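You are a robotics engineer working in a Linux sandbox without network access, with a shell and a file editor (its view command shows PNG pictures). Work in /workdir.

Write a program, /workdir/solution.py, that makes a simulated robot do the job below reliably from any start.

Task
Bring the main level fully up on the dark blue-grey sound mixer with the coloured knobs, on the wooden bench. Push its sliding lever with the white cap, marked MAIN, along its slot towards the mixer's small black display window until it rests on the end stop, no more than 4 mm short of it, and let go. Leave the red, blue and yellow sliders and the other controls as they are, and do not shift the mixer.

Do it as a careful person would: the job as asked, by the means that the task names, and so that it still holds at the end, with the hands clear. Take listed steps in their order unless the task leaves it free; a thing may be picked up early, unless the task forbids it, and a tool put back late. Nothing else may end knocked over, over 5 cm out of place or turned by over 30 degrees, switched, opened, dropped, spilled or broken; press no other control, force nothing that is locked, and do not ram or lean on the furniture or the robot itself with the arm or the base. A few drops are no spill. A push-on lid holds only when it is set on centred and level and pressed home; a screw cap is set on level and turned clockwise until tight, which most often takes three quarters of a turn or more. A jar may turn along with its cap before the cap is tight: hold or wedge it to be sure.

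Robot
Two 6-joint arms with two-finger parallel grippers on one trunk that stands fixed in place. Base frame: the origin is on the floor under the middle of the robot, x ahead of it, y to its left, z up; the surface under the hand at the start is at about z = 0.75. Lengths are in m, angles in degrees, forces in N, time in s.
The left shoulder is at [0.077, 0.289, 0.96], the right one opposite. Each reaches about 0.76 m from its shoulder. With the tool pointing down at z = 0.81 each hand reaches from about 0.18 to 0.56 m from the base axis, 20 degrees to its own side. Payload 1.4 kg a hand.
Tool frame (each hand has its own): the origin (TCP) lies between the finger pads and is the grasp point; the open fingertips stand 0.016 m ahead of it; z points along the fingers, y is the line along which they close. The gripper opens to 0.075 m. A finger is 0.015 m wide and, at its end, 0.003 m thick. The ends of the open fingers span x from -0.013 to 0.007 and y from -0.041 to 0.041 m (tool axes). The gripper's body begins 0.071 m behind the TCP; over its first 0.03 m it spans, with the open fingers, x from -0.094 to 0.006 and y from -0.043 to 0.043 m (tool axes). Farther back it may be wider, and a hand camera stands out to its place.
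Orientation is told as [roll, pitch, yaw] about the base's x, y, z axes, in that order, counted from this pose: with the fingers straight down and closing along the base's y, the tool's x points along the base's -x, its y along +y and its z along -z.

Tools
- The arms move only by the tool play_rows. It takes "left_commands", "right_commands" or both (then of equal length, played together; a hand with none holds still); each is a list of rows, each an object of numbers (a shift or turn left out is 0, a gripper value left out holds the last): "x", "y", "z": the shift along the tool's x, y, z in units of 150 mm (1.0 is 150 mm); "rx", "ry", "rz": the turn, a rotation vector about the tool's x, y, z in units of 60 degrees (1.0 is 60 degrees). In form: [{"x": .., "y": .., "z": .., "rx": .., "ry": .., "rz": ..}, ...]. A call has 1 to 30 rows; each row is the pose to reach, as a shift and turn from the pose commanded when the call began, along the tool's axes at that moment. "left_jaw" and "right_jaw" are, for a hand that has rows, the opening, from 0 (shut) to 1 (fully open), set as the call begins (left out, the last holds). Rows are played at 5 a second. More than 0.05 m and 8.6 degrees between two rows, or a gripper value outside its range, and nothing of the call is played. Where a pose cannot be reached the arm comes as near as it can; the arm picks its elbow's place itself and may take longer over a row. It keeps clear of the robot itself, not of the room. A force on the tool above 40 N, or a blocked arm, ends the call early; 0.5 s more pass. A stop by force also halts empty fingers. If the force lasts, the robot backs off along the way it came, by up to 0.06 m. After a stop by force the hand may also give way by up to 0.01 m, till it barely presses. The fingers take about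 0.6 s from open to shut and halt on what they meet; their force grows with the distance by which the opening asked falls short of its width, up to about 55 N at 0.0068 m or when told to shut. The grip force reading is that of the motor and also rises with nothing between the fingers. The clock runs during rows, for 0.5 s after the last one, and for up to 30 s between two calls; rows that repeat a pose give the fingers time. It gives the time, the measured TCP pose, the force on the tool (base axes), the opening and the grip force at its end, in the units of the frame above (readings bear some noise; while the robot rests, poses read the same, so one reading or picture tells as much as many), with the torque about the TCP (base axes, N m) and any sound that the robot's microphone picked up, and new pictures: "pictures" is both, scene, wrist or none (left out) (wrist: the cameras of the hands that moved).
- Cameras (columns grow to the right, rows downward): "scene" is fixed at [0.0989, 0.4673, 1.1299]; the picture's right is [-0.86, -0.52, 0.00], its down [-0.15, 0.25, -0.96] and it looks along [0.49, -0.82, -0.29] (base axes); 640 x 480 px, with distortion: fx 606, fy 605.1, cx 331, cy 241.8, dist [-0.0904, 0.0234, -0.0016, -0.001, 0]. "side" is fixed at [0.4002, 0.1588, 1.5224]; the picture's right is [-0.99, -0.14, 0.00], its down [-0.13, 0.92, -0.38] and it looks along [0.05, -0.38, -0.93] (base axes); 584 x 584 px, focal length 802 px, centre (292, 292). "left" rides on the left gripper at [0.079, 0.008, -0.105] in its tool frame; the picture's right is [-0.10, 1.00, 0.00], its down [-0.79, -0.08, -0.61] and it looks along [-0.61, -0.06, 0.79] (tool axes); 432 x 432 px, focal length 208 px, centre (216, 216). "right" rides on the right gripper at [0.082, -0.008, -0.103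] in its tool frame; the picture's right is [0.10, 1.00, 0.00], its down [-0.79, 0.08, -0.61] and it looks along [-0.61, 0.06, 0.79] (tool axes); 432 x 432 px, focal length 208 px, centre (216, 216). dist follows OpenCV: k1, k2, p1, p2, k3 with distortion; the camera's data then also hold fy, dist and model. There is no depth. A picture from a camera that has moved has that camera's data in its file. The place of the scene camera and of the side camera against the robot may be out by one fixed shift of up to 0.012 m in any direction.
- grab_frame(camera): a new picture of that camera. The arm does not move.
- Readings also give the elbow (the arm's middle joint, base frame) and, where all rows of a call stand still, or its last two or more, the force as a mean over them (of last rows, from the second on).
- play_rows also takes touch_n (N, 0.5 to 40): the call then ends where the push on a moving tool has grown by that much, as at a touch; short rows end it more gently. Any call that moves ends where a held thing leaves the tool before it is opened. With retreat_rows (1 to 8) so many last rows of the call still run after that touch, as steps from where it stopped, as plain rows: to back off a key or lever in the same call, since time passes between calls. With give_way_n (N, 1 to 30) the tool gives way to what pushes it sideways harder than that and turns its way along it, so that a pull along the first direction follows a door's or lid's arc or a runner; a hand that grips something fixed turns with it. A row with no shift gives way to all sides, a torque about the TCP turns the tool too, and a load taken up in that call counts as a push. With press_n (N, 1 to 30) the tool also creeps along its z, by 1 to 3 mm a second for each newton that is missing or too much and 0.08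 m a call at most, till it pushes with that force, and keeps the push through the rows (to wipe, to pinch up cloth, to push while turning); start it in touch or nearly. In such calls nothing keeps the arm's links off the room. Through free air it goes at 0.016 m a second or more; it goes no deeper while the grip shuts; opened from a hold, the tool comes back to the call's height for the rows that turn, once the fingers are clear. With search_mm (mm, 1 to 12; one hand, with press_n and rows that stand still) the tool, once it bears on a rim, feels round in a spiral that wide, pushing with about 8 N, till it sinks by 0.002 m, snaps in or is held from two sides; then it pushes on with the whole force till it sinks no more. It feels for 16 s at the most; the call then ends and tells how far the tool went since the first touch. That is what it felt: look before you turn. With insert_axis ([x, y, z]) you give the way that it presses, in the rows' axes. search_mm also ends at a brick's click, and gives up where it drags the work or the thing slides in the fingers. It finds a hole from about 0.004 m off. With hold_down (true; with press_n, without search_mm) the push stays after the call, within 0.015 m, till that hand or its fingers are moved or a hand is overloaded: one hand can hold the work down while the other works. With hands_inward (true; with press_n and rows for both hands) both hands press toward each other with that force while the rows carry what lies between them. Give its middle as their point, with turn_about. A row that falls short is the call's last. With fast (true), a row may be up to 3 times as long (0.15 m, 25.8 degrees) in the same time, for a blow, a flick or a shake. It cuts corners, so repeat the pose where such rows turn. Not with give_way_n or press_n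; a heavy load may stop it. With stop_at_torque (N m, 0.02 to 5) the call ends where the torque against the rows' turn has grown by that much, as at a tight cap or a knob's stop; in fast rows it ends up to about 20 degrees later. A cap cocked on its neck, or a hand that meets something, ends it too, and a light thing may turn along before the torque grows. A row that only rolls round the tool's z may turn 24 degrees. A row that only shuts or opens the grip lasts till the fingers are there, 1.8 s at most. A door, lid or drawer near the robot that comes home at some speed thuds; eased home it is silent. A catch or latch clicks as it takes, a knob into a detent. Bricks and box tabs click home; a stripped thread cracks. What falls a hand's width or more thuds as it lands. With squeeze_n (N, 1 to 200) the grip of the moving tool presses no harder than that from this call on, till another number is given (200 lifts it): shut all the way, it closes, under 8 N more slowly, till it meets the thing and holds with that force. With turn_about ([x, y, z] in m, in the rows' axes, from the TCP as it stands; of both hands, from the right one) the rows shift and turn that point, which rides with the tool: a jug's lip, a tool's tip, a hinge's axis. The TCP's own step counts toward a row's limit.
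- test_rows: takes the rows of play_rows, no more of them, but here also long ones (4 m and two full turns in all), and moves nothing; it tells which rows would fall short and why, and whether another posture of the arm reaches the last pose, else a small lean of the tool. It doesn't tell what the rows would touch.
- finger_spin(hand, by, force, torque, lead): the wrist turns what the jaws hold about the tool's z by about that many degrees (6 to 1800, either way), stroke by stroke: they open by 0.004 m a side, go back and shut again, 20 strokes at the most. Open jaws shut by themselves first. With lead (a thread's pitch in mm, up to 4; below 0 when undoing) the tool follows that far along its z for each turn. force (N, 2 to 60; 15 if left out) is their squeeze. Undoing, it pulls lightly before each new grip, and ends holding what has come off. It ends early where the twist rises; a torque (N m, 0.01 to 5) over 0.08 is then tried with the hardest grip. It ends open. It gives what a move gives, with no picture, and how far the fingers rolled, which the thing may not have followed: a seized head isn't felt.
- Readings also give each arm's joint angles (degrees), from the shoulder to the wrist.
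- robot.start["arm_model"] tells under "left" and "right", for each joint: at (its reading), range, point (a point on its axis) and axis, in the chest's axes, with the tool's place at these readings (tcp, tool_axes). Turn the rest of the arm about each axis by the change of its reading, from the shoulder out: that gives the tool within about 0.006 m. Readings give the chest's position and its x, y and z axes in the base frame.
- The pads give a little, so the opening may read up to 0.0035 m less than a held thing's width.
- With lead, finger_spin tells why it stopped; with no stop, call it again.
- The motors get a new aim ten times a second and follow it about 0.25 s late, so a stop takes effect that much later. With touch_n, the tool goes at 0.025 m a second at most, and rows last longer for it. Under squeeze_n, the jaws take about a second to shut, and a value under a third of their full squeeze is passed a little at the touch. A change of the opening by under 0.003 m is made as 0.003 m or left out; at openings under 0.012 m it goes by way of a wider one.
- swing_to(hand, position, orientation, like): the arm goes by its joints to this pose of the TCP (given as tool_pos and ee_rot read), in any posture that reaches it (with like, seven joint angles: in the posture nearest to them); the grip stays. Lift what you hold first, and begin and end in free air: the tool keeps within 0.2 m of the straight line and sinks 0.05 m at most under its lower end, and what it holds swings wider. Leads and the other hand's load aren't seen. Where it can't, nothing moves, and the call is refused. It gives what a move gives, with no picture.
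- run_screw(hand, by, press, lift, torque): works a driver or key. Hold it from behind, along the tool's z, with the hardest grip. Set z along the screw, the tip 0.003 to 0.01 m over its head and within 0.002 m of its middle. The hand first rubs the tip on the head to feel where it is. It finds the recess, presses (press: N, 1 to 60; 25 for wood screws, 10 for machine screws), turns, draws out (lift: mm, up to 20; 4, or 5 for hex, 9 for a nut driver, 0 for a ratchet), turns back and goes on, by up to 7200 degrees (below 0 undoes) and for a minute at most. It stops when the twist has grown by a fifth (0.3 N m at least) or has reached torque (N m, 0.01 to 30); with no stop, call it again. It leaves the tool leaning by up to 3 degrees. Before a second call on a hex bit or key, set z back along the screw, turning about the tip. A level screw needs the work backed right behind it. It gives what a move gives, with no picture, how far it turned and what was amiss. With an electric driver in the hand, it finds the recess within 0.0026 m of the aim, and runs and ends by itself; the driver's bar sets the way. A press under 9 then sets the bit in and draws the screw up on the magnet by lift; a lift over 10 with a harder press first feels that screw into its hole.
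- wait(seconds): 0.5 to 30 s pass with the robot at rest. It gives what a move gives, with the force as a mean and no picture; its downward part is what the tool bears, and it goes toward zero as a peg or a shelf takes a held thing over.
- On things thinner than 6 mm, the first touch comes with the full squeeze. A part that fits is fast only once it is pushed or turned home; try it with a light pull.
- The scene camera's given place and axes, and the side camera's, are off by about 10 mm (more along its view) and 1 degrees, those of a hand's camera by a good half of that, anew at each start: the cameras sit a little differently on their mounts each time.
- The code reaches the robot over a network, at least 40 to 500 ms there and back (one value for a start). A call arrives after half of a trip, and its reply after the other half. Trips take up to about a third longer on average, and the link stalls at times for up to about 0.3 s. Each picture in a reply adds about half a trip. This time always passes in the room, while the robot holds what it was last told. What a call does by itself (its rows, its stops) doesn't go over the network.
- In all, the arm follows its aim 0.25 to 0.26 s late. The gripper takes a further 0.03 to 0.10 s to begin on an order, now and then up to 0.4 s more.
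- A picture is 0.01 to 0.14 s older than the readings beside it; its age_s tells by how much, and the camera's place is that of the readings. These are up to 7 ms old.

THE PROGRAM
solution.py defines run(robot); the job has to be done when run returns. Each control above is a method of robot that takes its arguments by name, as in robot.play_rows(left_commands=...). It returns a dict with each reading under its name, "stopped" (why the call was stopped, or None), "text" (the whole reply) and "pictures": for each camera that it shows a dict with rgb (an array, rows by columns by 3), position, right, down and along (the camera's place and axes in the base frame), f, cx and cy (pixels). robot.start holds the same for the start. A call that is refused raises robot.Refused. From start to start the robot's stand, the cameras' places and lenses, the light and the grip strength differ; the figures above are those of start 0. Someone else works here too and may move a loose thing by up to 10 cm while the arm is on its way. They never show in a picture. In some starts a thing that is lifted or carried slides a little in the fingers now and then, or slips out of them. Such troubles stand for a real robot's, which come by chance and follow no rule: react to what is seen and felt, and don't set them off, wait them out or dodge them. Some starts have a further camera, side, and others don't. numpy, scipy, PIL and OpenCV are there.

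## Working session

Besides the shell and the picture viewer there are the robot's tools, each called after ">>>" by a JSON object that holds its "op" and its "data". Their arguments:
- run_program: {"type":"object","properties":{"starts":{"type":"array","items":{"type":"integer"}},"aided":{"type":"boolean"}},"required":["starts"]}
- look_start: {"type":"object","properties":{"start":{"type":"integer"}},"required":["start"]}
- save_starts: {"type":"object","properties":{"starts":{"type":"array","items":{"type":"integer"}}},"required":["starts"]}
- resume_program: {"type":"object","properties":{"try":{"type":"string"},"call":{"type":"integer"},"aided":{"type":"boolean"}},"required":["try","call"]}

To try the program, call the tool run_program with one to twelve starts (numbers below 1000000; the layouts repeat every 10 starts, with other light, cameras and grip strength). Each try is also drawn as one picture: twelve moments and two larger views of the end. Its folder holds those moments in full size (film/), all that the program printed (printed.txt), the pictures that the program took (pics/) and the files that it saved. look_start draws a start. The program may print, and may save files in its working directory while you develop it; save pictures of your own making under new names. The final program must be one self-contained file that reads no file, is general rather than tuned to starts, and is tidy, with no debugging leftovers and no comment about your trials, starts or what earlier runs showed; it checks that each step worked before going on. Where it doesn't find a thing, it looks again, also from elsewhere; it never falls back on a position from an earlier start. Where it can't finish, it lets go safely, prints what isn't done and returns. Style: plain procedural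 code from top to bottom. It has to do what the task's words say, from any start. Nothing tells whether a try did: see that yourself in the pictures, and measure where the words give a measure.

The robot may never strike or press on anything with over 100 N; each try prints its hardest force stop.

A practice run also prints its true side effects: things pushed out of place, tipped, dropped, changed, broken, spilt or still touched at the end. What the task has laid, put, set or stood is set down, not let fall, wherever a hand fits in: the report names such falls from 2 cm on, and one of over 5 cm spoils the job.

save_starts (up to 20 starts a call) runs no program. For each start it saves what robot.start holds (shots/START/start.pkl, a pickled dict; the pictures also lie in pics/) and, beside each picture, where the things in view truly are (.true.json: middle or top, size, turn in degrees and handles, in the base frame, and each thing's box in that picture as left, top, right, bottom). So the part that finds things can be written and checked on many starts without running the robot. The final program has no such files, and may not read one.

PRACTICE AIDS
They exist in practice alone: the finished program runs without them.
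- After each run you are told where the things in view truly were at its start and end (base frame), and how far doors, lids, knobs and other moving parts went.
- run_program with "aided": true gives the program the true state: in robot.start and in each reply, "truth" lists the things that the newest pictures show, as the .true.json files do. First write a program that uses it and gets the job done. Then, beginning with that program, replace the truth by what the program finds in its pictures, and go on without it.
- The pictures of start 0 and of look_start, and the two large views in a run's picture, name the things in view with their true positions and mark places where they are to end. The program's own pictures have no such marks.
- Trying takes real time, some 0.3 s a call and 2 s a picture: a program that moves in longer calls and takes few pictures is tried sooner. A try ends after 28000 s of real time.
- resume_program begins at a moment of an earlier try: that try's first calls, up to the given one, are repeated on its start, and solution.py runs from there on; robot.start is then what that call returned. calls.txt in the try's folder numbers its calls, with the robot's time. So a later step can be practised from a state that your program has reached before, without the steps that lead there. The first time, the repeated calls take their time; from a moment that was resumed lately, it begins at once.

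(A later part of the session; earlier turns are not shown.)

>>> {"op": "run_program", "data": {"starts": [0,1,3,4,5,6]}}

```text
start 0: the program ran to its end; ended at 54 s after 35 calls; force stops 0; side effects: none; picture: runs/007_start0/film.png
truly, at the start (base frame, m): main fader middle [0.517, -0.022, 0.802], slid to 0.0 (shut 0.0, open 0.06); mic fader middle [0.517, 0.122, 0.802], slid to 0.0 (shut 0.0, open 0.06); aux fader middle [0.517, 0.076, 0.802], slid to 0.0 (shut 0.0, open 0.06); tape fader middle [0.517, 0.03, 0.802], slid to 0.0 (shut 0.0, open 0.06); headphone plug middle [0.52, 0.255, 0.793], turned -90.0 degrees; tape play key middle [0.513, -0.165, 0.802], slid to -0.0 (shut 0.0, open 0.004); tape rewind key middle [0.513, -0.123, 0.802], slid to -0.0 (shut 0.0, open 0.004); tape volume knob middle [0.485, -0.217, 0.779], turned to 135.0 degrees (shut 0.0, open 270.0); tape stop key middle [0.513, -0.207, 0.802], slid to -0.0 (shut 0.0, open 0.004); headphone amplifier middle [0.52, 0.262, 0.768], turned -90.0 degrees; mic mute key middle [0.607, 0.122, 0.797], slid to -0.0 (shut 0.0, open 0.002); aux mute key middle [0.607, 0.076, 0.797], slid to -0.0 (shut 0.0, open 0.002); burn key middle [0.575, 0.232, 0.78], slid to -0.0 (shut 0.0, open 0.002); tape mute key middle [0.607, 0.03, 0.797], slid to -0.0 (shut 0.0, open 0.002); mixer middle [0.622, 0.05, 0.772], turned -90.0 degrees; headphone cord middle [0.612, 0.191, 0.777]
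truly, at the end (base frame, m): main fader middle [0.577, -0.022, 0.802], slid to 0.06 (shut 0.0, open 0.06); tape volume knob middle [0.485, -0.217, 0.779], turned to 135.0 degrees (shut 0.0, open 270.0); tape stop key middle [0.513, -0.207, 0.802], slid to -0.0 (shut 0.0, open 0.004); tape play key middle [0.513, -0.165, 0.802], slid to -0.0 (shut 0.0, open 0.004); headphone plug middle [0.52, 0.255, 0.793], turned -90.0 degrees; tape rewind key middle [0.513, -0.123, 0.802], slid to -0.0 (shut 0.0, open 0.004); headphone amplifier middle [0.52, 0.262, 0.768], turned -90.0 degrees; mic fader middle [0.517, 0.122, 0.802], slid to 0.0 (shut 0.0, open 0.06); low c piano key middle [0.538, -0.316, 0.78], turned to -0.0 degrees (shut 0.0, open 4.0); low d piano key middle [0.532, -0.339, 0.78], turned to -0.0 degrees (shut 0.0, open 4.0); aux fader middle [0.517, 0.076, 0.802], slid to 0.0 (shut 0.0, open 0.06); low e piano key middle [0.538, -0.363, 0.78], turned to -0.0 degrees (shut 0.0, open 4.0); low f piano key middle [0.538, -0.381, 0.78], turned to -0.0 degrees (shut 0.0, open 4.0); low c sharp piano key middle [0.566, -0.328, 0.786], turned to -0.0 degrees (shut 0.0, open 4.0); burn key middle [0.575, 0.232, 0.78], slid to -0.0 (shut 0.0, open 0.002); low g piano key middle [0.532, -0.405, 0.78], turned to -0.0 degrees (shut 0.0, open 4.0)
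truly, parts that move: main fader slides from 0 (shut) to 60 (open) mm: 0 at the start, 0 to 60 on the way, 60 at the end; mic fader slides from 0 (shut) to 60 (open) mm: 0 at the start, 0 to 0 on the way, 0 at the end; aux fader slides from 0 (shut) to 60 (open) mm: 0 at the start, 0 to 0 on the way, 0 at the end; tape fader slides from 0 (shut) to 60 (open) mm: 0 at the start, 0 to 0 on the way, 0 at the end; tape play key slides from 0 (shut) to 4 (open) mm: -0 at the start, -0 to -0 on the way, -0 at the end; tape rewind key slides from 0 (shut) to 4 (open) mm: -0 at the start, -0 to -0 on the way, -0 at the end; tape volume knob turns from 0 (shut) to 270 (open) degrees: 135 at the start, 135 to 135 on the way, 135 at the end; tape stop key slides from 0 (shut) to 4 (open) mm: -0 at the start, -0 to -0 on the way, -0 at the end
0 right t 9.5 tip [-116.8   34.8  163.3] org [515.  -22.6 773.5] lev [-0.6 -0.6 -0.5  0. ] q 0.91 rd-aim [ 0.  -0.3  2.3] F [-3.5, -5.8, -3.1] rot [ 1.   2.9 -0.4]
Levels in mm: [-0.6 -0.6 -0.5  0. ]
1 right t 13.1 tip [-96.9   2.4  66. ] org [521.2 -24.5 773.8] lev [-0.6 -0.6 -0.5  0. ] q 0.86 rd-aim [0.4 1.8 6.6] F [0.4, 1.9, 1.9] rot [ 1.1  2.5 -0.5]
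2 right t 15.8 tip [-78.7  -3.5  27.4] org [523.4 -24.8 774.4] lev [-0.6 -0.6 -0.5  0. ] q 0.76 rd-aim [-3.4 -1.4  1.7] F [-3.3, -2.8, 1.1] rot [ 1.3  2.4 -0.3]
3 right t 18.5 tip [-51.5   1.5  18.7] org [524.  -24.8 775.5] lev [-0.6 -0.6 -0.5  0. ] q 0.73 rd-aim [-1.2 -0.   3.3] F [-4.5, -2.5, 0.5] rot [ 1.3  2.4 -0.3]
4 right t 21.1 tip [-37.5  -0.4   8.8] org [524.2 -25.  776. ] lev [-0.6 -0.6 -0.5  0. ] q 0.72 rd-aim [-2.7 -0.3  3.1] F [-3.4, -2.8, 1.4] rot [ 1.4  2.4 -0.3]
5 right t 23.6 tip [-23.1   1.8   5.8] org [524.3 -25.1 776.8] lev [-0.6 -0.6 -0.5  0. ] q 0.70 rd-aim [-0.5  1.4  3.9] F [-4.1, -2.9, 1.1] rot [ 1.4  2.4 -0.5]
6 right t 26.2 tip [-14.5   0.2   3.8] org [524.1 -25.2 777.5] lev [-0.6 -0.6 -0.5  0. ] q 0.71 rd-aim [-3.7  1.7  2.8] F [-5.3, -3.6, 0.7] rot [ 1.5  2.3 -0.5]
7 right t 28.9 tip [-2.7 -0.6  4.9] org [524.4 -24.9 777.7] lev [-0.6 -0.6 -0.5  0. ] q 0.71 rd-aim [-4.   1.1  2.8] F [-6.0, -3.3, 0.6] rot [ 1.5  2.3 -0.5]
8 right t 31.7 tip [9.7 0.5 5.3] org [524.5 -25.  778.2] lev [-0.6 -0.6 -0.5  0. ] q 0.72 rd-aim [-3.5  1.8  3. ] F [-5.3, -2.5, 0.0] rot [ 1.6  2.4 -0.5]
9 right t 34.6 tip [21.8  0.   4.7] org [524.5 -24.9 778.7] lev [-0.6 -0.6 -0.5  0. ] q 0.74 rd-aim [-3.2  1.6  2.7] F [-7.1, -3.0, 0.4] rot [ 1.6  2.5 -0.5]
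10 right t 37.1 tip [33.7  0.5  5.5] org [524.2 -24.9 779. ] lev [-0.6 -0.6 -0.5  0. ] q 0.74 rd-aim [-3.4  2.4  3.4] F [-6.8, -3.4, 1.1] rot [ 1.6  2.5 -0.6]
11 right t 39.9 tip [36.4 -0.3  3.1] org [524.3 -24.7 779.5] lev [-0.6 -0.6 -0.5  0. ] q 0.73 rd-aim [-5.5  2.   1.8] F [-8.3, -4.1, 0.0] rot [ 1.6  2.4 -0.6]
12 right t 42.8 tip [36.4 -0.3  3.3] org [524.5 -25.2 779.5] lev [-0.6 -0.6 -0.5  0. ] q 0.73 rd-aim [-9.2  1.7  0.6] F [-8.9, -3.9, 0.5] rot [ 1.6  2.4 -0.7]
13 right t 48.9 tip [-116.3   36.   154.5] org [515.4 -22.9 774. ] lev [59.5 -0.7 -0.5 -0.1] q 0.91 rd-aim [ 0.5  0.9 -5.6] F [1.7, 1.6, -1.2] rot [ 1.   2.9 -0.5]
Levels in mm: [59.5 -0.7 -0.5 -0.1]
Done: MAIN stands at 59.5 of 60 mm.

start 1: the program ran to its end; ended at 57 s after 35 calls; force stops 0; side effects: none; picture: runs/007_start1/film.png
truly, at the start (base frame, m): main fader middle [0.467, 0.028, 0.802], slid to 0.0 (shut 0.0, open 0.06); tape play key middle [0.463, -0.115, 0.802], slid to -0.0 (shut 0.0, open 0.004); tape stop key middle [0.463, -0.157, 0.802], slid to -0.0 (shut 0.0, open 0.004); tape volume knob middle [0.435, -0.167, 0.779], turned to 135.0 degrees (shut 0.0, open 270.0); tape rewind key middle [0.463, -0.073, 0.802], slid to -0.0 (shut 0.0, open 0.004); mic fader middle [0.467, 0.172, 0.802], slid to 0.0 (shut 0.0, open 0.06); aux fader middle [0.467, 0.126, 0.802], slid to 0.0 (shut 0.0, open 0.06); tape fader middle [0.467, 0.08, 0.802], slid to 0.0 (shut 0.0, open 0.06); tape player lid middle [0.538, -0.115, 0.801], turned to -0.0 degrees (shut 0.0, open 90.0); low c piano key middle [0.488, -0.266, 0.78], turned to -0.0 degrees (shut 0.0, open 4.0); low d piano key middle [0.482, -0.289, 0.78], turned to -0.0 degrees (shut 0.0, open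 4.0); headphone plug middle [0.47, 0.305, 0.793], turned -90.0 degrees; low c sharp piano key middle [0.516, -0.278, 0.786], turned to -0.0 degrees (shut 0.0, open 4.0); low e piano key middle [0.488, -0.313, 0.78], turned to -0.0 degrees (shut 0.0, open 4.0); tape player middle [0.572, -0.115, 0.774], turned -90.0 degrees; low d sharp piano key middle [0.516, -0.3, 0.786], turned to -0.0 degrees (shut 0.0, open 4.0)
truly, at the end (base frame, m): main fader middle [0.527, 0.028, 0.802], slid to 0.06 (shut 0.0, open 0.06); tape volume knob middle [0.435, -0.167, 0.779], turned to 135.0 degrees (shut 0.0, open 270.0); tape stop key middle [0.463, -0.157, 0.802], slid to -0.0 (shut 0.0, open 0.004); mic fader middle [0.467, 0.172, 0.802], slid to 0.0 (shut 0.0, open 0.06); headphone plug middle [0.47, 0.305, 0.793], turned -90.0 degrees; low d piano key middle [0.482, -0.289, 0.78], turned to -0.0 degrees (shut 0.0, open 4.0); aux fader middle [0.467, 0.126, 0.802], slid to 0.0 (shut 0.0, open 0.06); headphone amplifier middle [0.47, 0.312, 0.768], turned -90.0 degrees; tape play key middle [0.463, -0.115, 0.802], slid to -0.0 (shut 0.0, open 0.004); low c piano key middle [0.488, -0.266, 0.78], turned to -0.0 degrees (shut 0.0, open 4.0); low e piano key middle [0.488, -0.313, 0.78], turned to -0.0 degrees (shut 0.0, open 4.0); low f piano key middle [0.488, -0.331, 0.78], turned to -0.0 degrees (shut 0.0, open 4.0); low g piano key middle [0.482, -0.355, 0.78], turned to -0.0 degrees (shut 0.0, open 4.0); tape fader middle [0.467, 0.08, 0.802], slid to 0.0 (shut 0.0, open 0.06); tape rewind key middle [0.463, -0.073, 0.802], slid to -0.0 (shut 0.0, open 0.004); low c sharp piano key middle [0.516, -0.278, 0.786], turned to -0.0 degrees (shut 0.0, open 4.0)
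truly, parts that move: main fader slides from 0 (shut) to 60 (open) mm: 0 at the start, 0 to 60 on the way, 60 at the end; tape play key slides from 0 (shut) to 4 (open) mm: -0 at the start, -0 to -0 on the way, -0 at the end; tape stop key slides from 0 (shut) to 4 (open) mm: -0 at the start, -0 to -0 on the way, -0 at the end; tape volume knob turns from 0 (shut) to 270 (open) degrees: 135 at the start, 135 to 135 on the way, 135 at the end; tape rewind key slides from 0 (shut) to 4 (open) mm: -0 at the start, -0 to -0 on the way, -0 at the end; mic fader slides from 0 (shut) to 60 (open) mm: 0 at the start, 0 to 0 on the way, 0 at the end; aux fader slides from 0 (shut) to 60 (open) mm: 0 at the start, 0 to 0 on the way, 0 at the end; tape fader slides from 0 (shut) to 60 (open) mm: 0 at the start, 0 to 0 on the way, 0 at the end
0 right t 9.9 tip [-66.3 -28.5 154.1] org [473.5  36.5 806.4] lev [-0.  -0.2 -0.9 -0.5] q 0.89 rd-aim [-1.1 -3.   1.5] F [-2.7, -4.9, -1.9] rot [ 0.7 -2.5  1.6]
Levels in mm: [-0.  -0.2 -0.9 -0.5]
1 right t 13.4 tip [-92.    3.6  63.2] org [468.   38.4 807.1] lev [-0.  -0.2 -0.9 -0.5] q 0.88 rd-aim [1.8 3.2 5.4] F [0.9, -0.9, 1.5] rot [ 0.9 -2.6  1.6]
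2 right t 16.8 tip [-75.6   1.9  34.4] org [469.1  35.5 806.3] lev [-0.  -0.2 -0.9 -0.5] q 0.84 rd-aim [2.  3.1 7.4] F [0.0, 0.7, 1.5] rot [ 0.8 -2.7  1.5]
3 right t 20.0 tip [-58.3  -5.2  12.7] org [468.7  34.7 805.5] lev [-0.  -0.2 -0.9 -0.5] q 0.81 rd-aim [-2.3 -2.4  2.6] F [-2.3, -2.8, 0.0] rot [ 0.7 -3.   1.5]
4 right t 22.8 tip [-32.    3.8   9.5] org [467.6  33.6 804.9] lev [-0.  -0.2 -0.9 -0.5] q 0.79 rd-aim [-0.2  0.3  3.8] F [-4.5, -3.7, 0.8] rot [ 0.6 -2.9  1.2]
5 right t 26.1 tip [-21.5   1.2   5.3] org [467.8  33.3 804.1] lev [-0.  -0.2 -0.9 -0.5] q 0.76 rd-aim [-1.2  1.4  4.2] F [-4.3, -4.6, 0.5] rot [ 0.6 -2.9  1.3]
6 right t 28.7 tip [-12.4   1.    3.6] org [468.4  32.9 803.6] lev [-0.  -0.2 -0.9 -0.5] q 0.76 rd-aim [-3.4  1.7  2.8] F [-4.7, -3.0, -0.3] rot [ 0.5 -3.   1.2]
7 right t 31.5 tip [0.1 1.  3.9] org [468.4  32.2 803.1] lev [-0.  -0.2 -0.9 -0.5] q 0.77 rd-aim [-3.1  2.4  1.8] F [-4.6, -4.1, -1.2] rot [ 0.5 -3.   1.3]
8 right t 34.4 tip [12.1  0.1  5.7] org [468.6  31.9 802.5] lev [-0.  -0.2 -0.9 -0.5] q 0.76 rd-aim [-2.8  2.2  2.5] F [-5.1, -4.3, 0.5] rot [ 0.5 -2.8  1.3]
9 right t 37.5 tip [23.2  0.3  5.5] org [468.7  31.7 802.1] lev [-0.  -0.2 -0.9 -0.5] q 0.76 rd-aim [-3.5  1.9  2.8] F [-6.0, -4.4, 0.6] rot [ 0.5 -2.8  1.3]
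10 right t 40.6 tip [35.  -0.5  5.9] org [468.8  31.3 801.4] lev [-0.  -0.2 -0.9 -0.5] q 0.75 rd-aim [-3.9  1.3  3.8] F [-7.5, -5.5, 0.6] rot [ 0.4 -2.8  1.2]
11 right t 43.7 tip [36.3 -0.8  3.2] org [468.9  31.  801.4] lev [-0.  -0.2 -0.9 -0.5] q 0.75 rd-aim [-6.2  0.2  2. ] F [-7.6, -5.2, 0.0] rot [ 0.5 -2.8  1.2]
12 right t 46.5 tip [36.1 -0.9  3.4] org [469.2  31.1 800.9] lev [-0.  -0.2 -0.9 -0.5] q 0.75 rd-aim [-9.8 -0.8  0.6] F [-7.8, -6.0, 0.2] rot [ 0.5 -2.8  1.3]
13 right t 52.0 tip [-64.6 -24.8 145.6] org [472.9  36.7 807.1] lev [59.8 -1.  -0.8 -0.5] q 0.88 rd-aim [ 0.7  1.1 -5.5] F [3.1, 3.2, -0.2] rot [ 0.6 -2.5  1.6]
Levels in mm: [59.8 -1.  -0.8 -0.5]
Done: MAIN stands at 59.8 of 60 mm.

start 3: the program ran to its end; ended at 56 s after 35 calls; force stops 0; side effects: none; picture: runs/007_start3/film.png
truly, at the start (base frame, m): main fader middle [0.517, -0.022, 0.802], slid to 0.0 (shut 0.0, open 0.06); tape volume knob middle [0.485, -0.217, 0.779], turned to 135.0 degrees (shut 0.0, open 270.0); tape stop key middle [0.513, -0.207, 0.802], slid to -0.0 (shut 0.0, open 0.004); tape play key middle [0.513, -0.165, 0.802], slid to -0.0 (shut 0.0, open 0.004); mic fader middle [0.517, 0.122, 0.802], slid to 0.0 (shut 0.0, open 0.06); tape rewind key middle [0.513, -0.123, 0.802], slid to -0.0 (shut 0.0, open 0.004); aux fader middle [0.517, 0.076, 0.802], slid to 0.0 (shut 0.0, open 0.06); headphone plug middle [0.52, 0.255, 0.793], turned -90.0 degrees; tape fader middle [0.517, 0.03, 0.802], slid to 0.0 (shut 0.0, open 0.06); low c piano key middle [0.538, -0.316, 0.78], turned to -0.0 degrees (shut 0.0, open 4.0); headphone amplifier middle [0.52, 0.262, 0.768], turned -90.0 degrees; low d piano key middle [0.532, -0.339, 0.78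], turned to -0.0 degrees (shut 0.0, open 4.0); tape player lid middle [0.588, -0.165, 0.801], turned to -0.0 degrees (shut 0.0, open 90.0); low c sharp piano key middle [0.566, -0.328, 0.786], turned to -0.0 degrees (shut 0.0, open 4.0); low e piano key middle [0.538, -0.363, 0.78], turned to -0.0 degrees (shut 0.0, open 4.0); burn key middle [0.575, 0.232, 0.78], slid to -0.0 (shut 0.0, open 0.002)
truly, at the end (base frame, m): main fader middle [0.577, -0.022, 0.802], slid to 0.06 (shut 0.0, open 0.06); tape stop key middle [0.513, -0.207, 0.802], slid to -0.0 (shut 0.0, open 0.004); tape play key middle [0.513, -0.165, 0.802], slid to -0.0 (shut 0.0, open 0.004); headphone plug middle [0.52, 0.255, 0.793], turned -90.0 degrees; tape rewind key middle [0.513, -0.123, 0.802], slid to -0.0 (shut 0.0, open 0.004); headphone amplifier middle [0.52, 0.262, 0.768], turned -90.0 degrees; mic fader middle [0.517, 0.122, 0.802], slid to 0.0 (shut 0.0, open 0.06); low c piano key middle [0.538, -0.316, 0.78], turned to -0.0 degrees (shut 0.0, open 4.0); low d piano key middle [0.532, -0.339, 0.78], turned to -0.0 degrees (shut 0.0, open 4.0); aux fader middle [0.517, 0.076, 0.802], slid to 0.0 (shut 0.0, open 0.06); low e piano key middle [0.538, -0.363, 0.78], turned to -0.0 degrees (shut 0.0, open 4.0); low f piano key middle [0.538, -0.381, 0.78], turned to -0.0 degrees (shut 0.0, open 4.0); low c sharp piano key middle [0.566, -0.328, 0.786], turned to -0.0 degrees (shut 0.0, open 4.0); burn key middle [0.575, 0.232, 0.78], slid to -0.0 (shut 0.0, open 0.002); low g piano key middle [0.532, -0.405, 0.78], turned to -0.0 degrees (shut 0.0, open 4.0); low d sharp piano key middle [0.566, -0.35, 0.786], turned to -0.0 degrees (shut 0.0, open 4.0)
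truly, parts that move: main fader slides from 0 (shut) to 60 (open) mm: 0 at the start, 0 to 60 on the way, 60 at the end; tape volume knob turns from 0 (shut) to 270 (open) degrees: 135 at the start, 135 to 135 on the way, 135 at the end; tape stop key slides from 0 (shut) to 4 (open) mm: -0 at the start, -0 to -0 on the way, -0 at the end; tape play key slides from 0 (shut) to 4 (open) mm: -0 at the start, -0 to -0 on the way, -0 at the end; mic fader slides from 0 (shut) to 60 (open) mm: 0 at the start, 0 to 0 on the way, 0 at the end; tape rewind key slides from 0 (shut) to 4 (open) mm: -0 at the start, -0 to -0 on the way, -0 at the end; aux fader slides from 0 (shut) to 60 (open) mm: 0 at the start, 0 to 0 on the way, 0 at the end; tape fader slides from 0 (shut) to 60 (open) mm: 0 at the start, 0 to 0 on the way, 0 at the end
0 right t 9.7 tip [-120.9   41.4  165.1] org [524.  -43.1 780.2] lev [ 0.2 -0.4 -0.4 -0.2] q 0.92 rd-aim [-1.2 -0.7  0.7] F [-2.2, -4.0, -2.0] rot [-3.1  3.7  2.2]
Levels in mm: [ 0.2 -0.4 -0.4 -0.2]
1 right t 13.5 tip [-95.1   4.5  67.9] org [528.3 -39.9 778. ] lev [ 0.2 -0.4 -0.4 -0.2] q 0.91 rd-aim [-1.8  1.4  6.9] F [-1.0, -0.2, 2.5] rot [-2.8  3.8  2.2]
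2 right t 16.2 tip [-74.1  -3.1  28.1] org [530.7 -38.1 778.7] lev [ 0.2 -0.4 -0.4 -0.2] q 0.87 rd-aim [-3.1 -1.9  3.1] F [-3.3, -2.1, 1.4] rot [-2.7  3.7  2.3]
3 right t 18.9 tip [-52.6   2.   16.6] org [531.9 -37.9 780.8] lev [ 0.2 -0.4 -0.4 -0.2] q 0.84 rd-aim [-2.  -0.5  2.6] F [-4.3, -2.6, 0.9] rot [-2.5  3.7  2.5]
4 right t 21.9 tip [-35.5   1.4   9. ] org [532.3 -38.2 781.7] lev [ 0.2 -0.4 -0.4 -0.2] q 0.81 rd-aim [-2.8  0.4  2.8] F [-4.2, -3.1, 0.7] rot [-2.5  3.6  2.4]
5 right t 24.9 tip [-22.4   1.2   6. ] org [532.6 -38.4 782.5] lev [ 0.2 -0.4 -0.4 -0.2] q 0.79 rd-aim [-1.4  1.   3.7] F [-3.9, -3.1, 0.7] rot [-2.4  3.6  2.3]
6 right t 27.5 tip [-12.5   1.    4.6] org [532.8 -38.5 783.5] lev [ 0.2 -0.4 -0.4 -0.2] q 0.79 rd-aim [-3.7  1.7  3.6] F [-5.5, -3.7, 0.9] rot [-2.4  3.5  2.3]
7 right t 30.3 tip [-0.7  0.7  4.2] org [532.8 -38.8 784.2] lev [ 0.2 -0.4 -0.4 -0.2] q 0.79 rd-aim [-3.8  2.2  3. ] F [-5.5, -3.1, -0.5] rot [-2.4  3.5  2.2]
8 right t 33.2 tip [11.4  0.4  5.4] org [532.6 -39.  785. ] lev [ 0.2 -0.4 -0.4 -0.2] q 0.77 rd-aim [-3.7  2.3  3.5] F [-6.0, -3.0, -0.3] rot [-2.3  3.6  2.2]
9 right t 36.1 tip [22.8  0.4  5.6] org [533.1 -39.4 785.9] lev [ 0.2 -0.4 -0.4 -0.2] q 0.77 rd-aim [-4.1  2.4  4.1] F [-6.2, -2.2, 0.3] rot [-2.3  3.7  2.2]
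10 right t 39.0 tip [34.   0.1  4.7] org [533.5 -39.7 786.8] lev [ 0.2 -0.4 -0.4 -0.2] q 0.77 rd-aim [-4.6  2.2  3.9] F [-6.8, -3.3, 0.8] rot [-2.2  3.7  2.2]
11 right t 42.0 tip [36.7 -0.2  2.9] org [533.5 -39.7 787.1] lev [ 0.2 -0.4 -0.4 -0.2] q 0.78 rd-aim [-6.1  2.1  2.1] F [-7.2, -3.7, 0.1] rot [-2.2  3.7  2.2]
12 right t 45.1 tip [36.6 -0.3  2.2] org [534.1 -39.6 787.4] lev [ 0.2 -0.4 -0.4 -0.2] q 0.77 rd-aim [-9.7  1.6 -0. ] F [-7.9, -2.3, -0.4] rot [-2.1  3.7  2.2]
13 right t 50.9 tip [-120.6   40.6  154.8] org [525.  -42.5 780.8] lev [59.9 -0.2  0.1 -0.1] q 0.92 rd-aim [ 0.  -1.5 -8.8] F [0.7, -0.8, -1.8] rot [-3.1  3.8  2.3]
Levels in mm: [59.9 -0.2  0.1 -0.1]
Done: MAIN stands at 59.9 of 60 mm.

start 4: the program ran to its end; ended at 58 s after 33 calls; force stops 0; side effects: none; picture: runs/007_start4/film.png
truly, at the start (base frame, m): main fader middle [0.467, 0.028, 0.802], slid to 0.0 (shut 0.0, open 0.06); tape play key middle [0.463, -0.115, 0.802], slid to -0.0 (shut 0.0, open 0.004); tape stop key middle [0.463, -0.157, 0.802], slid to -0.0 (shut 0.0, open 0.004); tape volume knob middle [0.435, -0.167, 0.779], turned to 135.0 degrees (shut 0.0, open 270.0); tape rewind key middle [0.463, -0.073, 0.802], slid to -0.0 (shut 0.0, open 0.004); tape player lid middle [0.538, -0.115, 0.801], turned to -0.0 degrees (shut 0.0, open 90.0); low c piano key middle [0.488, -0.266, 0.78], turned to -0.0 degrees (shut 0.0, open 4.0); aux fader middle [0.467, 0.126, 0.802], slid to 0.0 (shut 0.0, open 0.06); mic fader middle [0.467, 0.172, 0.802], slid to 0.0 (shut 0.0, open 0.06); tape fader middle [0.467, 0.08, 0.802], slid to 0.0 (shut 0.0, open 0.06); low d piano key middle [0.482, -0.289, 0.78], turned to -0.0 degrees (shut 0.0, open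 4.0); low c sharp piano key middle [0.516, -0.278, 0.786], turned to -0.0 degrees (shut 0.0, open 4.0); tape player middle [0.572, -0.115, 0.774], turned -90.0 degrees; low e piano key middle [0.488, -0.313, 0.78], turned to -0.0 degrees (shut 0.0, open 4.0); low d sharp piano key middle [0.516, -0.3, 0.786], turned to -0.0 degrees (shut 0.0, open 4.0); low f piano key middle [0.488, -0.331, 0.78], turned to -0.0 degrees (shut 0.0, open 4.0)
truly, at the end (base frame, m): main fader middle [0.527, 0.028, 0.802], slid to 0.06 (shut 0.0, open 0.06); tape volume knob middle [0.435, -0.167, 0.779], turned to 135.0 degrees (shut 0.0, open 270.0); tape stop key middle [0.463, -0.157, 0.802], slid to -0.0 (shut 0.0, open 0.004); mic fader middle [0.467, 0.172, 0.802], slid to 0.0 (shut 0.0, open 0.06); headphone plug middle [0.47, 0.305, 0.793], turned -90.0 degrees; tape play key middle [0.463, -0.115, 0.802], slid to -0.0 (shut 0.0, open 0.004); headphone amplifier middle [0.47, 0.312, 0.768], turned -90.0 degrees; low d piano key middle [0.482, -0.289, 0.78], turned to -0.0 degrees (shut 0.0, open 4.0); aux fader middle [0.467, 0.126, 0.802], slid to 0.0 (shut 0.0, open 0.06); low c piano key middle [0.488, -0.266, 0.78], turned to -0.0 degrees (shut 0.0, open 4.0); low e piano key middle [0.488, -0.313, 0.78], turned to -0.0 degrees (shut 0.0, open 4.0); low f piano key middle [0.488, -0.331, 0.78], turned to -0.0 degrees (shut 0.0, open 4.0); low g piano key middle [0.482, -0.355, 0.78], turned to -0.0 degrees (shut 0.0, open 4.0); tape rewind key middle [0.463, -0.073, 0.802], slid to -0.0 (shut 0.0, open 0.004); tape fader middle [0.467, 0.08, 0.802], slid to 0.0 (shut 0.0, open 0.06); low c sharp piano key middle [0.516, -0.278, 0.786], turned to -0.0 degrees (shut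 0.0, open 4.0)
truly, parts that move: main fader slides from 0 (shut) to 60 (open) mm: 0 at the start, 0 to 60 on the way, 60 at the end; tape play key slides from 0 (shut) to 4 (open) mm: -0 at the start, -0 to -0 on the way, -0 at the end; tape stop key slides from 0 (shut) to 4 (open) mm: -0 at the start, -0 to -0 on the way, -0 at the end; tape volume knob turns from 0 (shut) to 270 (open) degrees: 135 at the start, 135 to 135 on the way, 135 at the end; tape rewind key slides from 0 (shut) to 4 (open) mm: -0 at the start, -0 to -0 on the way, -0 at the end; tape player lid turns from 0 (shut) to 90 (open) degrees: -0 at the start, -0 to -0 on the way, -0 at the end; low c piano key turns from 0 (shut) to 4 (open) degrees: -0 at the start, -0 to -0 on the way, -0 at the end; aux fader slides from 0 (shut) to 60 (open) mm: 0 at the start, 0 to 0 on the way, 0 at the end
0 right t 11.1 tip [-66.4 -20.3 158.9] org [463.1  31.5 798.2] lev [-0.  -1.  -1.1 -0.9] q 0.90 rd-aim [-0.5 -1.   1. ] F [-3.8, -4.6, -1.7] rot [ 1.   0.6 -0.4]
Levels in mm: [-0.  -1.  -1.1 -0.9]
1 right t 15.2 tip [-94.4   2.   64.7] org [462.7  30.2 798. ] lev [-0.  -1.  -1.1 -0.9] q 0.89 rd-aim [-0.1  1.6  6. ] F [0.6, 0.3, 2.3] rot [ 0.9  0.6 -0.4]
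2 right t 18.1 tip [-76.9   2.2  30. ] org [465.1  28.1 798.1] lev [-0.  -1.  -1.1 -0.9] q 0.82 rd-aim [-1.7  2.4  3.7] F [-2.6, -2.0, 1.4] rot [ 0.9  0.4 -0.5]
3 right t 21.1 tip [-55.6  -2.3  14.9] org [465.3  28.1 798.4] lev [-0.  -1.  -1.1 -0.9] q 0.79 rd-aim [-3.7  0.5  1.7] F [-4.1, -3.9, 0.4] rot [ 1.   0.3 -0.5]
4 right t 23.9 tip [-32.1   0.8  11.1] org [465.   28.3 798.1] lev [-0.  -1.  -1.1 -0.9] q 0.77 rd-aim [-1.1  1.5  3.8] F [-4.4, -3.7, 0.8] rot [ 1.   0.3 -0.6]
5 right t 27.1 tip [-22.5   0.2   5.3] org [465.3  27.9 798.7] lev [-0.  -1.  -1.1 -0.9] q 0.76 rd-aim [-3.   1.4  2.9] F [-3.7, -3.9, -0.5] rot [ 1.   0.3 -0.6]
6 right t 30.0 tip [-12.   -0.3   4.6] org [465.5  28.  798.8] lev [-0.  -1.  -1.1 -0.9] q 0.76 rd-aim [-4.1  1.1  2.8] F [-5.5, -4.7, 0.7] rot [ 0.9  0.2 -0.6]
7 right t 33.5 tip [0.2 0.5 4.8] org [465.6  27.7 799. ] lev [-0.  -1.  -1.1 -0.9] q 0.76 rd-aim [-4.   2.   2.6] F [-4.9, -2.9, 0.1] rot [ 1.   0.3 -0.7]
8 right t 36.9 tip [12.2  0.2  4.3] org [465.5  28.1 799. ] lev [-0.  -1.  -1.1 -0.9] q 0.76 rd-aim [-3.9  2.   1.7] F [-8.8, -7.2, -0.1] rot [ 1.   0.4 -0.7]
9 right t 40.4 tip [24.2 -0.8  5. ] org [465.7  28.  799.4] lev [-0.  -1.  -1.1 -0.9] q 0.75 rd-aim [-3.6  1.3  1.6] F [-6.3, -3.4, -0.2] rot [ 1.   0.4 -0.6]
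10 right t 43.4 tip [35.8 -0.2  5.5] org [465.9  28.3 799.3] lev [-0.  -1.  -1.1 -0.9] q 0.73 rd-aim [-4.   1.2  2.3] F [-5.4, -2.5, 0.2] rot [ 1.1  0.4 -0.6]
11 right t 46.9 tip [36.6  0.2  2.5] org [465.9  28.1 799.5] lev [-0.  -1.  -1.1 -0.9] q 0.73 rd-aim [-7.   1.5 -0.1] F [-7.0, -4.2, 0.3] rot [ 1.1  0.4 -0.6]
12 right t 52.7 tip [-63.3 -17.1 154.6] org [463.5  31.  798.9] lev [60.  -1.6 -1.1 -0.6] q 0.89 rd-aim [ 3.1  1.7 -2.7] F [3.9, 3.4, 1.4] rot [ 1.   0.6 -0.4]
Levels in mm: [60.  -1.6 -1.1 -0.6]
Done: MAIN stands at 60.0 of 60 mm.

start 5: the program ran to its end; ended at 56 s after 35 calls; force stops 0; side effects: none; picture: runs/007_start5/film.png
truly, at the start (base frame, m): main fader middle [0.467, -0.022, 0.802], slid to 0.0 (shut 0.0, open 0.06); tape play key middle [0.463, -0.165, 0.802], slid to -0.0 (shut 0.0, open 0.004); tape stop key middle [0.463, -0.207, 0.802], slid to -0.0 (shut 0.0, open 0.004); tape rewind key middle [0.463, -0.123, 0.802], slid to -0.0 (shut 0.0, open 0.004); tape volume knob middle [0.435, -0.217, 0.779], turned to 135.0 degrees (shut 0.0, open 270.0); aux fader middle [0.467, 0.076, 0.802], slid to 0.0 (shut 0.0, open 0.06); mic fader middle [0.467, 0.122, 0.802], slid to 0.0 (shut 0.0, open 0.06); tape fader middle [0.467, 0.03, 0.802], slid to 0.0 (shut 0.0, open 0.06); tape player lid middle [0.538, -0.165, 0.801], turned to -0.0 degrees (shut 0.0, open 90.0); low c piano key middle [0.488, -0.316, 0.78], turned to -0.0 degrees (shut 0.0, open 4.0); low d piano key middle [0.482, -0.339, 0.78], turned to -0.0 degrees (shut 0.0, open 4.0); tape player middle [0.572, -0.165, 0.774], turned -90.0 degrees; headphone plug middle [0.47, 0.255, 0.793], turned -90.0 degrees; low c sharp piano key middle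 [0.516, -0.328, 0.786], turned to -0.0 degrees (shut 0.0, open 4.0); low e piano key middle [0.488, -0.363, 0.78], turned to -0.0 degrees (shut 0.0, open 4.0); low d sharp piano key middle [0.516, -0.35, 0.786], turned to -0.0 degrees (shut 0.0, open 4.0)
truly, at the end (base frame, m): main fader middle [0.527, -0.022, 0.802], slid to 0.06 (shut 0.0, open 0.06); tape volume knob middle [0.435, -0.217, 0.779], turned to 135.0 degrees (shut 0.0, open 270.0); tape stop key middle [0.463, -0.207, 0.802], slid to -0.0 (shut 0.0, open 0.004); headphone plug middle [0.47, 0.255, 0.793], turned -90.0 degrees; tape play key middle [0.463, -0.165, 0.802], slid to -0.0 (shut 0.0, open 0.004); headphone amplifier middle [0.47, 0.262, 0.768], turned -90.0 degrees; tape rewind key middle [0.463, -0.123, 0.802], slid to -0.0 (shut 0.0, open 0.004); mic fader middle [0.467, 0.122, 0.802], slid to 0.0 (shut 0.0, open 0.06); low c piano key middle [0.488, -0.316, 0.78], turned to -0.0 degrees (shut 0.0, open 4.0); low d piano key middle [0.482, -0.339, 0.78], turned to -0.0 degrees (shut 0.0, open 4.0); aux fader middle [0.467, 0.076, 0.802], slid to 0.0 (shut 0.0, open 0.06); low e piano key middle [0.488, -0.363, 0.78], turned to -0.0 degrees (shut 0.0, open 4.0); low c sharp piano key middle [0.516, -0.328, 0.786], turned to -0.0 degrees (shut 0.0, open 4.0); low f piano key middle [0.488, -0.381, 0.78], turned to -0.0 degrees (shut 0.0, open 4.0); burn key middle [0.525, 0.232, 0.78], slid to -0.0 (shut 0.0, open 0.002); low d sharp piano key middle [0.516, -0.35, 0.786], turned to -0.0 degrees (shut 0.0, open 4.0)
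truly, parts that move: main fader slides from 0 (shut) to 60 (open) mm: 0 at the start, 0 to 60 on the way, 60 at the end; tape play key slides from 0 (shut) to 4 (open) mm: -0 at the start, -0 to -0 on the way, -0 at the end; tape stop key slides from 0 (shut) to 4 (open) mm: -0 at the start, -0 to -0 on the way, -0 at the end; tape rewind key slides from 0 (shut) to 4 (open) mm: -0 at the start, -0 to -0 on the way, -0 at the end; tape volume knob turns from 0 (shut) to 270 (open) degrees: 135 at the start, 135 to 135 on the way, 135 at the end; aux fader slides from 0 (shut) to 60 (open) mm: 0 at the start, 0 to 0 on the way, 0 at the end; mic fader slides from 0 (shut) to 60 (open) mm: 0 at the start, 0 to 0 on the way, 0 at the end; tape fader slides from 0 (shut) to 60 (open) mm: 0 at the start, 0 to 0 on the way, 0 at the end
0 right t 9.9 tip [-65.4  28.7 158.8] org [466.7 -10.2 786.5] lev [ 0.2 -0.4 -0.8 -0.8] q 0.90 rd-aim [-0.6 -0.3  1.5] F [-2.7, -4.4, -1.6] rot [ 2.6  1.3 -2.8]
Levels in mm: [ 0.2 -0.4 -0.8 -0.8]
1 right t 13.7 tip [-96.5  -0.3  53.3] org [469.4 -15.1 786.9] lev [ 0.2 -0.4 -0.8 -0.8] q 0.90 rd-aim [ 0.3 -0.3 -4.8] F [3.2, 2.8, -1.3] rot [ 2.6  1.1 -2.8]
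2 right t 16.5 tip [-77.4  -2.5  38.7] org [471.3 -16.7 787.2] lev [ 0.2 -0.4 -0.8 -0.8] q 0.86 rd-aim [-3.1 -3.2  1. ] F [-3.4, -2.9, -0.3] rot [ 2.5  1.1 -3. ]
3 right t 19.3 tip [-53.6   0.1  18.8] org [471.6 -16.1 787.1] lev [ 0.2 -0.4 -0.8 -0.8] q 0.83 rd-aim [-3.2 -1.7  2.4] F [-5.1, -2.4, 0.0] rot [ 2.5  1.1 -3. ]
4 right t 22.2 tip [-34.9  -0.4   9.4] org [472.1 -15.9 787.4] lev [ 0.2 -0.4 -0.8 -0.8] q 0.80 rd-aim [-2.8 -1.3  2.8] F [-6.2, -4.7, -0.2] rot [ 2.5  1.  -3. ]
5 right t 24.8 tip [-22.1   0.7   5.3] org [471.8 -15.4 788. ] lev [ 0.2 -0.4 -0.8 -0.8] q 0.77 rd-aim [-2.1 -0.2  3.3] F [-4.1, -3.5, 0.3] rot [ 2.5  1.  -3.1]
6 right t 27.6 tip [-11.6   0.1   4. ] org [472.1 -15.1 787.9] lev [ 0.2 -0.4 -0.8 -0.8] q 0.78 rd-aim [-3.1  0.4  2.1] F [-6.0, -3.7, 0.2] rot [ 2.5  1.  -3.2]
7 right t 30.4 tip [-0.5  0.2  4.7] org [472.5 -14.2 788.1] lev [ 0.2 -0.4 -0.8 -0.8] q 0.78 rd-aim [-3.7  1.2  2.1] F [-4.4, -3.5, 0.5] rot [ 2.5  0.9 -3.1]
8 right t 33.4 tip [11.8 -1.2  5.4] org [472.8 -14.  788.6] lev [ 0.2 -0.4 -0.8 -0.8] q 0.77 rd-aim [-3.3  0.3  2.3] F [-4.5, -2.5, 0.7] rot [ 2.6  1.  -3. ]
9 right t 36.3 tip [22.9 -0.   4.6] org [472.6 -13.4 788.8] lev [ 0.2 -0.4 -0.8 -0.8] q 0.77 rd-aim [-4.3  0.9  1.9] F [-6.1, -4.2, 0.7] rot [ 2.6  1.  -3. ]
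10 right t 39.2 tip [35.3 -1.   4.9] org [472.8 -13.1 789. ] lev [ 0.2 -0.4 -0.8 -0.8] q 0.76 rd-aim [-3.8  0.5  1.7] F [-5.4, -3.4, 0.5] rot [ 2.6  1.  -3. ]
11 right t 42.5 tip [36.8 -0.7  3.4] org [472.8 -13.1 789. ] lev [ 0.2 -0.4 -0.8 -0.8] q 0.75 rd-aim [-6.1 -0.2  0.4] F [-6.3, -4.2, 0.0] rot [ 2.5  1.  -3.1]
12 right t 45.6 tip [36.7 -0.6  3.6] org [472.8 -13.3 788.8] lev [ 0.2 -0.4 -0.8 -0.8] q 0.75 rd-aim [-9.8 -0.5 -0.9] F [-6.5, -4.3, -0.6] rot [ 2.5  1.  -3.1]
13 right t 51.0 tip [-65.1  28.4 147.6] org [466.8 -10.8 786.9] lev [59.7 -0.3 -0.6 -0.8] q 0.90 rd-aim [ 0.2 -0.5 -8.8] F [-0.2, -0.6, -1.6] rot [ 2.6  1.2 -2.9]
Levels in mm: [59.7 -0.3 -0.6 -0.8]
Done: MAIN stands at 59.7 of 60 mm.

start 6: the program ran to its end; ended at 69 s after 39 calls; force stops 0; side effects: none; picture: runs/007_start6/film.png
truly, at the start (base frame, m): main fader middle [0.517, -0.022, 0.802], slid to 0.0 (shut 0.0, open 0.06); tape play key middle [0.513, -0.165, 0.802], slid to -0.0 (shut 0.0, open 0.004); tape rewind key middle [0.513, -0.123, 0.802], slid to -0.0 (shut 0.0, open 0.004); tape volume knob middle [0.485, -0.217, 0.779], turned to 135.0 degrees (shut 0.0, open 270.0); tape stop key middle [0.513, -0.207, 0.802], slid to -0.0 (shut 0.0, open 0.004); aux fader middle [0.517, 0.076, 0.802], slid to 0.0 (shut 0.0, open 0.06); mic fader middle [0.517, 0.122, 0.802], slid to 0.0 (shut 0.0, open 0.06); tape fader middle [0.517, 0.03, 0.802], slid to 0.0 (shut 0.0, open 0.06); tape player lid middle [0.588, -0.165, 0.801], turned to -0.0 degrees (shut 0.0, open 90.0); low c piano key middle [0.538, -0.316, 0.78], turned to -0.0 degrees (shut 0.0, open 4.0); low d piano key middle [0.532, -0.339, 0.78], turned to -0.0 degrees (shut 0.0, open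 4.0); headphone plug middle [0.52, 0.255, 0.793], turned -90.0 degrees; low c sharp piano key middle [0.566, -0.328, 0.786], turned to -0.0 degrees (shut 0.0, open 4.0); low e piano key middle [0.538, -0.363, 0.78], turned to -0.0 degrees (shut 0.0, open 4.0); tape player middle [0.622, -0.165, 0.774], turned -90.0 degrees; headphone amplifier middle [0.52, 0.262, 0.768], turned -90.0 degrees
truly, at the end (base frame, m): main fader middle [0.577, -0.022, 0.802], slid to 0.06 (shut 0.0, open 0.06); tape volume knob middle [0.485, -0.217, 0.779], turned to 135.0 degrees (shut 0.0, open 270.0); tape stop key middle [0.513, -0.207, 0.802], slid to -0.0 (shut 0.0, open 0.004); headphone plug middle [0.52, 0.255, 0.793], turned -90.0 degrees; tape play key middle [0.513, -0.165, 0.802], slid to -0.0 (shut 0.0, open 0.004); headphone amplifier middle [0.52, 0.262, 0.768], turned -90.0 degrees; tape rewind key middle [0.513, -0.123, 0.802], slid to -0.0 (shut 0.0, open 0.004); mic fader middle [0.517, 0.122, 0.802], slid to 0.0 (shut 0.0, open 0.06); low c piano key middle [0.538, -0.316, 0.78], turned to -0.0 degrees (shut 0.0, open 4.0); low d piano key middle [0.532, -0.339, 0.78], turned to -0.0 degrees (shut 0.0, open 4.0); aux fader middle [0.517, 0.076, 0.802], slid to 0.0 (shut 0.0, open 0.06); low e piano key middle [0.538, -0.363, 0.78], turned to -0.0 degrees (shut 0.0, open 4.0); low f piano key middle [0.538, -0.381, 0.78], turned to -0.0 degrees (shut 0.0, open 4.0); lid release key middle [0.572, 0.282, 0.781], slid to -0.0 (shut 0.0, open 0.002); burn key middle [0.575, 0.232, 0.78], slid to -0.0 (shut 0.0, open 0.002); low c sharp piano key middle [0.566, -0.328, 0.786], turned to -0.0 degrees (shut 0.0, open 4.0)
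truly, parts that move: main fader slides from 0 (shut) to 60 (open) mm: 0 at the start, 0 to 60 on the way, 60 at the end; tape play key slides from 0 (shut) to 4 (open) mm: -0 at the start, -0 to -0 on the way, -0 at the end; tape rewind key slides from 0 (shut) to 4 (open) mm: -0 at the start, -0 to -0 on the way, -0 at the end; tape volume knob turns from 0 (shut) to 270 (open) degrees: 135 at the start, 135 to 135 on the way, 135 at the end; tape stop key slides from 0 (shut) to 4 (open) mm: -0 at the start, -0 to -0 on the way, -0 at the end; aux fader slides from 0 (shut) to 60 (open) mm: 0 at the start, 0 to 0 on the way, 0 at the end; mic fader slides from 0 (shut) to 60 (open) mm: 0 at the start, 0 to 0 on the way, 0 at the end; tape fader slides from 0 (shut) to 60 (open) mm: 0 at the start, 0 to 0 on the way, 0 at the end
0 right t 11.5 tip [-116.    21.4  153.6] org [501.1 -10.8 808.1] lev [-0.2 -0.4 -0.8 -0.3] q 0.90 rd-aim [-0.6 -0.1  1.9] F [-3.9, -3.1, -1.8] rot [ 1.6 -1.8 -1. ]
Levels in mm: [-0.2 -0.4 -0.8 -0.3]
1 right t 15.5 tip [-97.1   1.7  65.4] org [499.7 -13.9 807.2] lev [-0.2 -0.4 -0.8 -0.3] q 0.86 rd-aim [0.5 1.1 6.3] F [-1.0, 0.0, 2.7] rot [ 1.5 -2.  -1.1]
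2 right t 18.9 tip [-78.4  -4.1  29.1] org [499.5 -14.2 806.4] lev [-0.2 -0.4 -0.8 -0.3] q 0.78 rd-aim [-3.6 -2.2  2.4] F [-3.9, -3.2, 0.2] rot [ 1.4 -2.4 -1.2]
3 right t 22.1 tip [-50.4   2.4  17.8] org [497.8 -14.5 805.4] lev [-0.2 -0.4 -0.8 -0.3] q 0.78 rd-aim [-1.4  0.3  4. ] F [-4.8, -3.7, 0.5] rot [ 1.2 -2.3 -1.3]
4 right t 25.1 tip [-36.9  -1.5   8.6] org [497.9 -14.5 805.1] lev [-0.2 -0.4 -0.8 -0.3] q 0.75 rd-aim [-2.4 -0.9  3.7] F [-5.1, -2.6, 1.1] rot [ 1.1 -2.5 -1.4]
5 right t 28.4 tip [-23.2   1.5   5.1] org [497.3 -14.4 804.4] lev [-0.2 -0.4 -0.8 -0.3] q 0.73 rd-aim [-0.9  0.6  4. ] F [-4.9, -2.7, -0.2] rot [ 1.1 -2.4 -1.5]
6 right t 31.4 tip [-14.3   0.2   3.7] org [497.9 -14.7 804.4] lev [-0.2 -0.4 -0.8 -0.3] q 0.75 rd-aim [-3.7  0.6  2.7] F [-6.5, -2.7, -0.1] rot [ 1.1 -2.2 -1.4]
7 right t 34.7 tip [-1.9 -0.2  5.5] org [498.  -14.5 803.8] lev [-0.2 -0.4 -0.8 -0.3] q 0.76 rd-aim [-3.   0.7  2.8] F [-8.0, -5.9, 0.3] rot [ 1.1 -2.1 -1.3]
8 right t 38.0 tip [10.9  0.3  5.3] org [498.  -14.2 803.2] lev [-0.2 -0.4 -0.8 -0.3] q 0.75 rd-aim [-2.4  1.   3.2] F [-6.7, -3.0, 0.0] rot [ 1.1 -2.  -1.4]
9 right t 41.4 tip [21.7  0.1  4.8] org [498.3 -14.8 802.7] lev [-0.2 -0.4 -0.8 -0.3] q 0.73 rd-aim [-3.3  1.2  3. ] F [-11.2, -6.8, -0.1] rot [ 1.  -2.  -1.3]
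10 right t 44.9 tip [34.   0.   5.1] org [498.  -14.2 802.3] lev [-0.2 -0.4 -0.8 -0.3] q 0.71 rd-aim [-3.2  1.4  3.1] F [-7.5, -3.0, -0.4] rot [ 1.  -2.  -1.3]
11 right t 48.5 tip [36.1  0.1  4.4] org [498.2 -14.3 802.3] lev [-0.2 -0.4 -0.8 -0.3] q 0.70 rd-aim [-5.5  1.4  2.7] F [-6.9, -4.1, -0.8] rot [ 1.  -2.  -1.3]
12 right t 51.9 tip [36.1  0.1  3.8] org [498.3 -14.7 802.6] lev [-0.2 -0.4 -0.8 -0.3] q 0.70 rd-aim [-9.1  1.6  1.2] F [-8.4, -4.3, -0.1] rot [ 0.9 -2.  -1.3]
no fit
no fit
15 right t 64.4 tip [ -98.  -103.6  152.1] org [507.5 -17.2 807.4] lev [59.8 -2.  -0.6 -0.5] q 0.87 rd-aim [ 1.   0.4 -1.8] F [3.6, 2.8, 1.8] rot [ 0.8 -2.1 -1.1]
Levels in mm: [59.8 -2.  -0.6 -0.5]
Done: MAIN stands at 59.8 of 60 mm.
```

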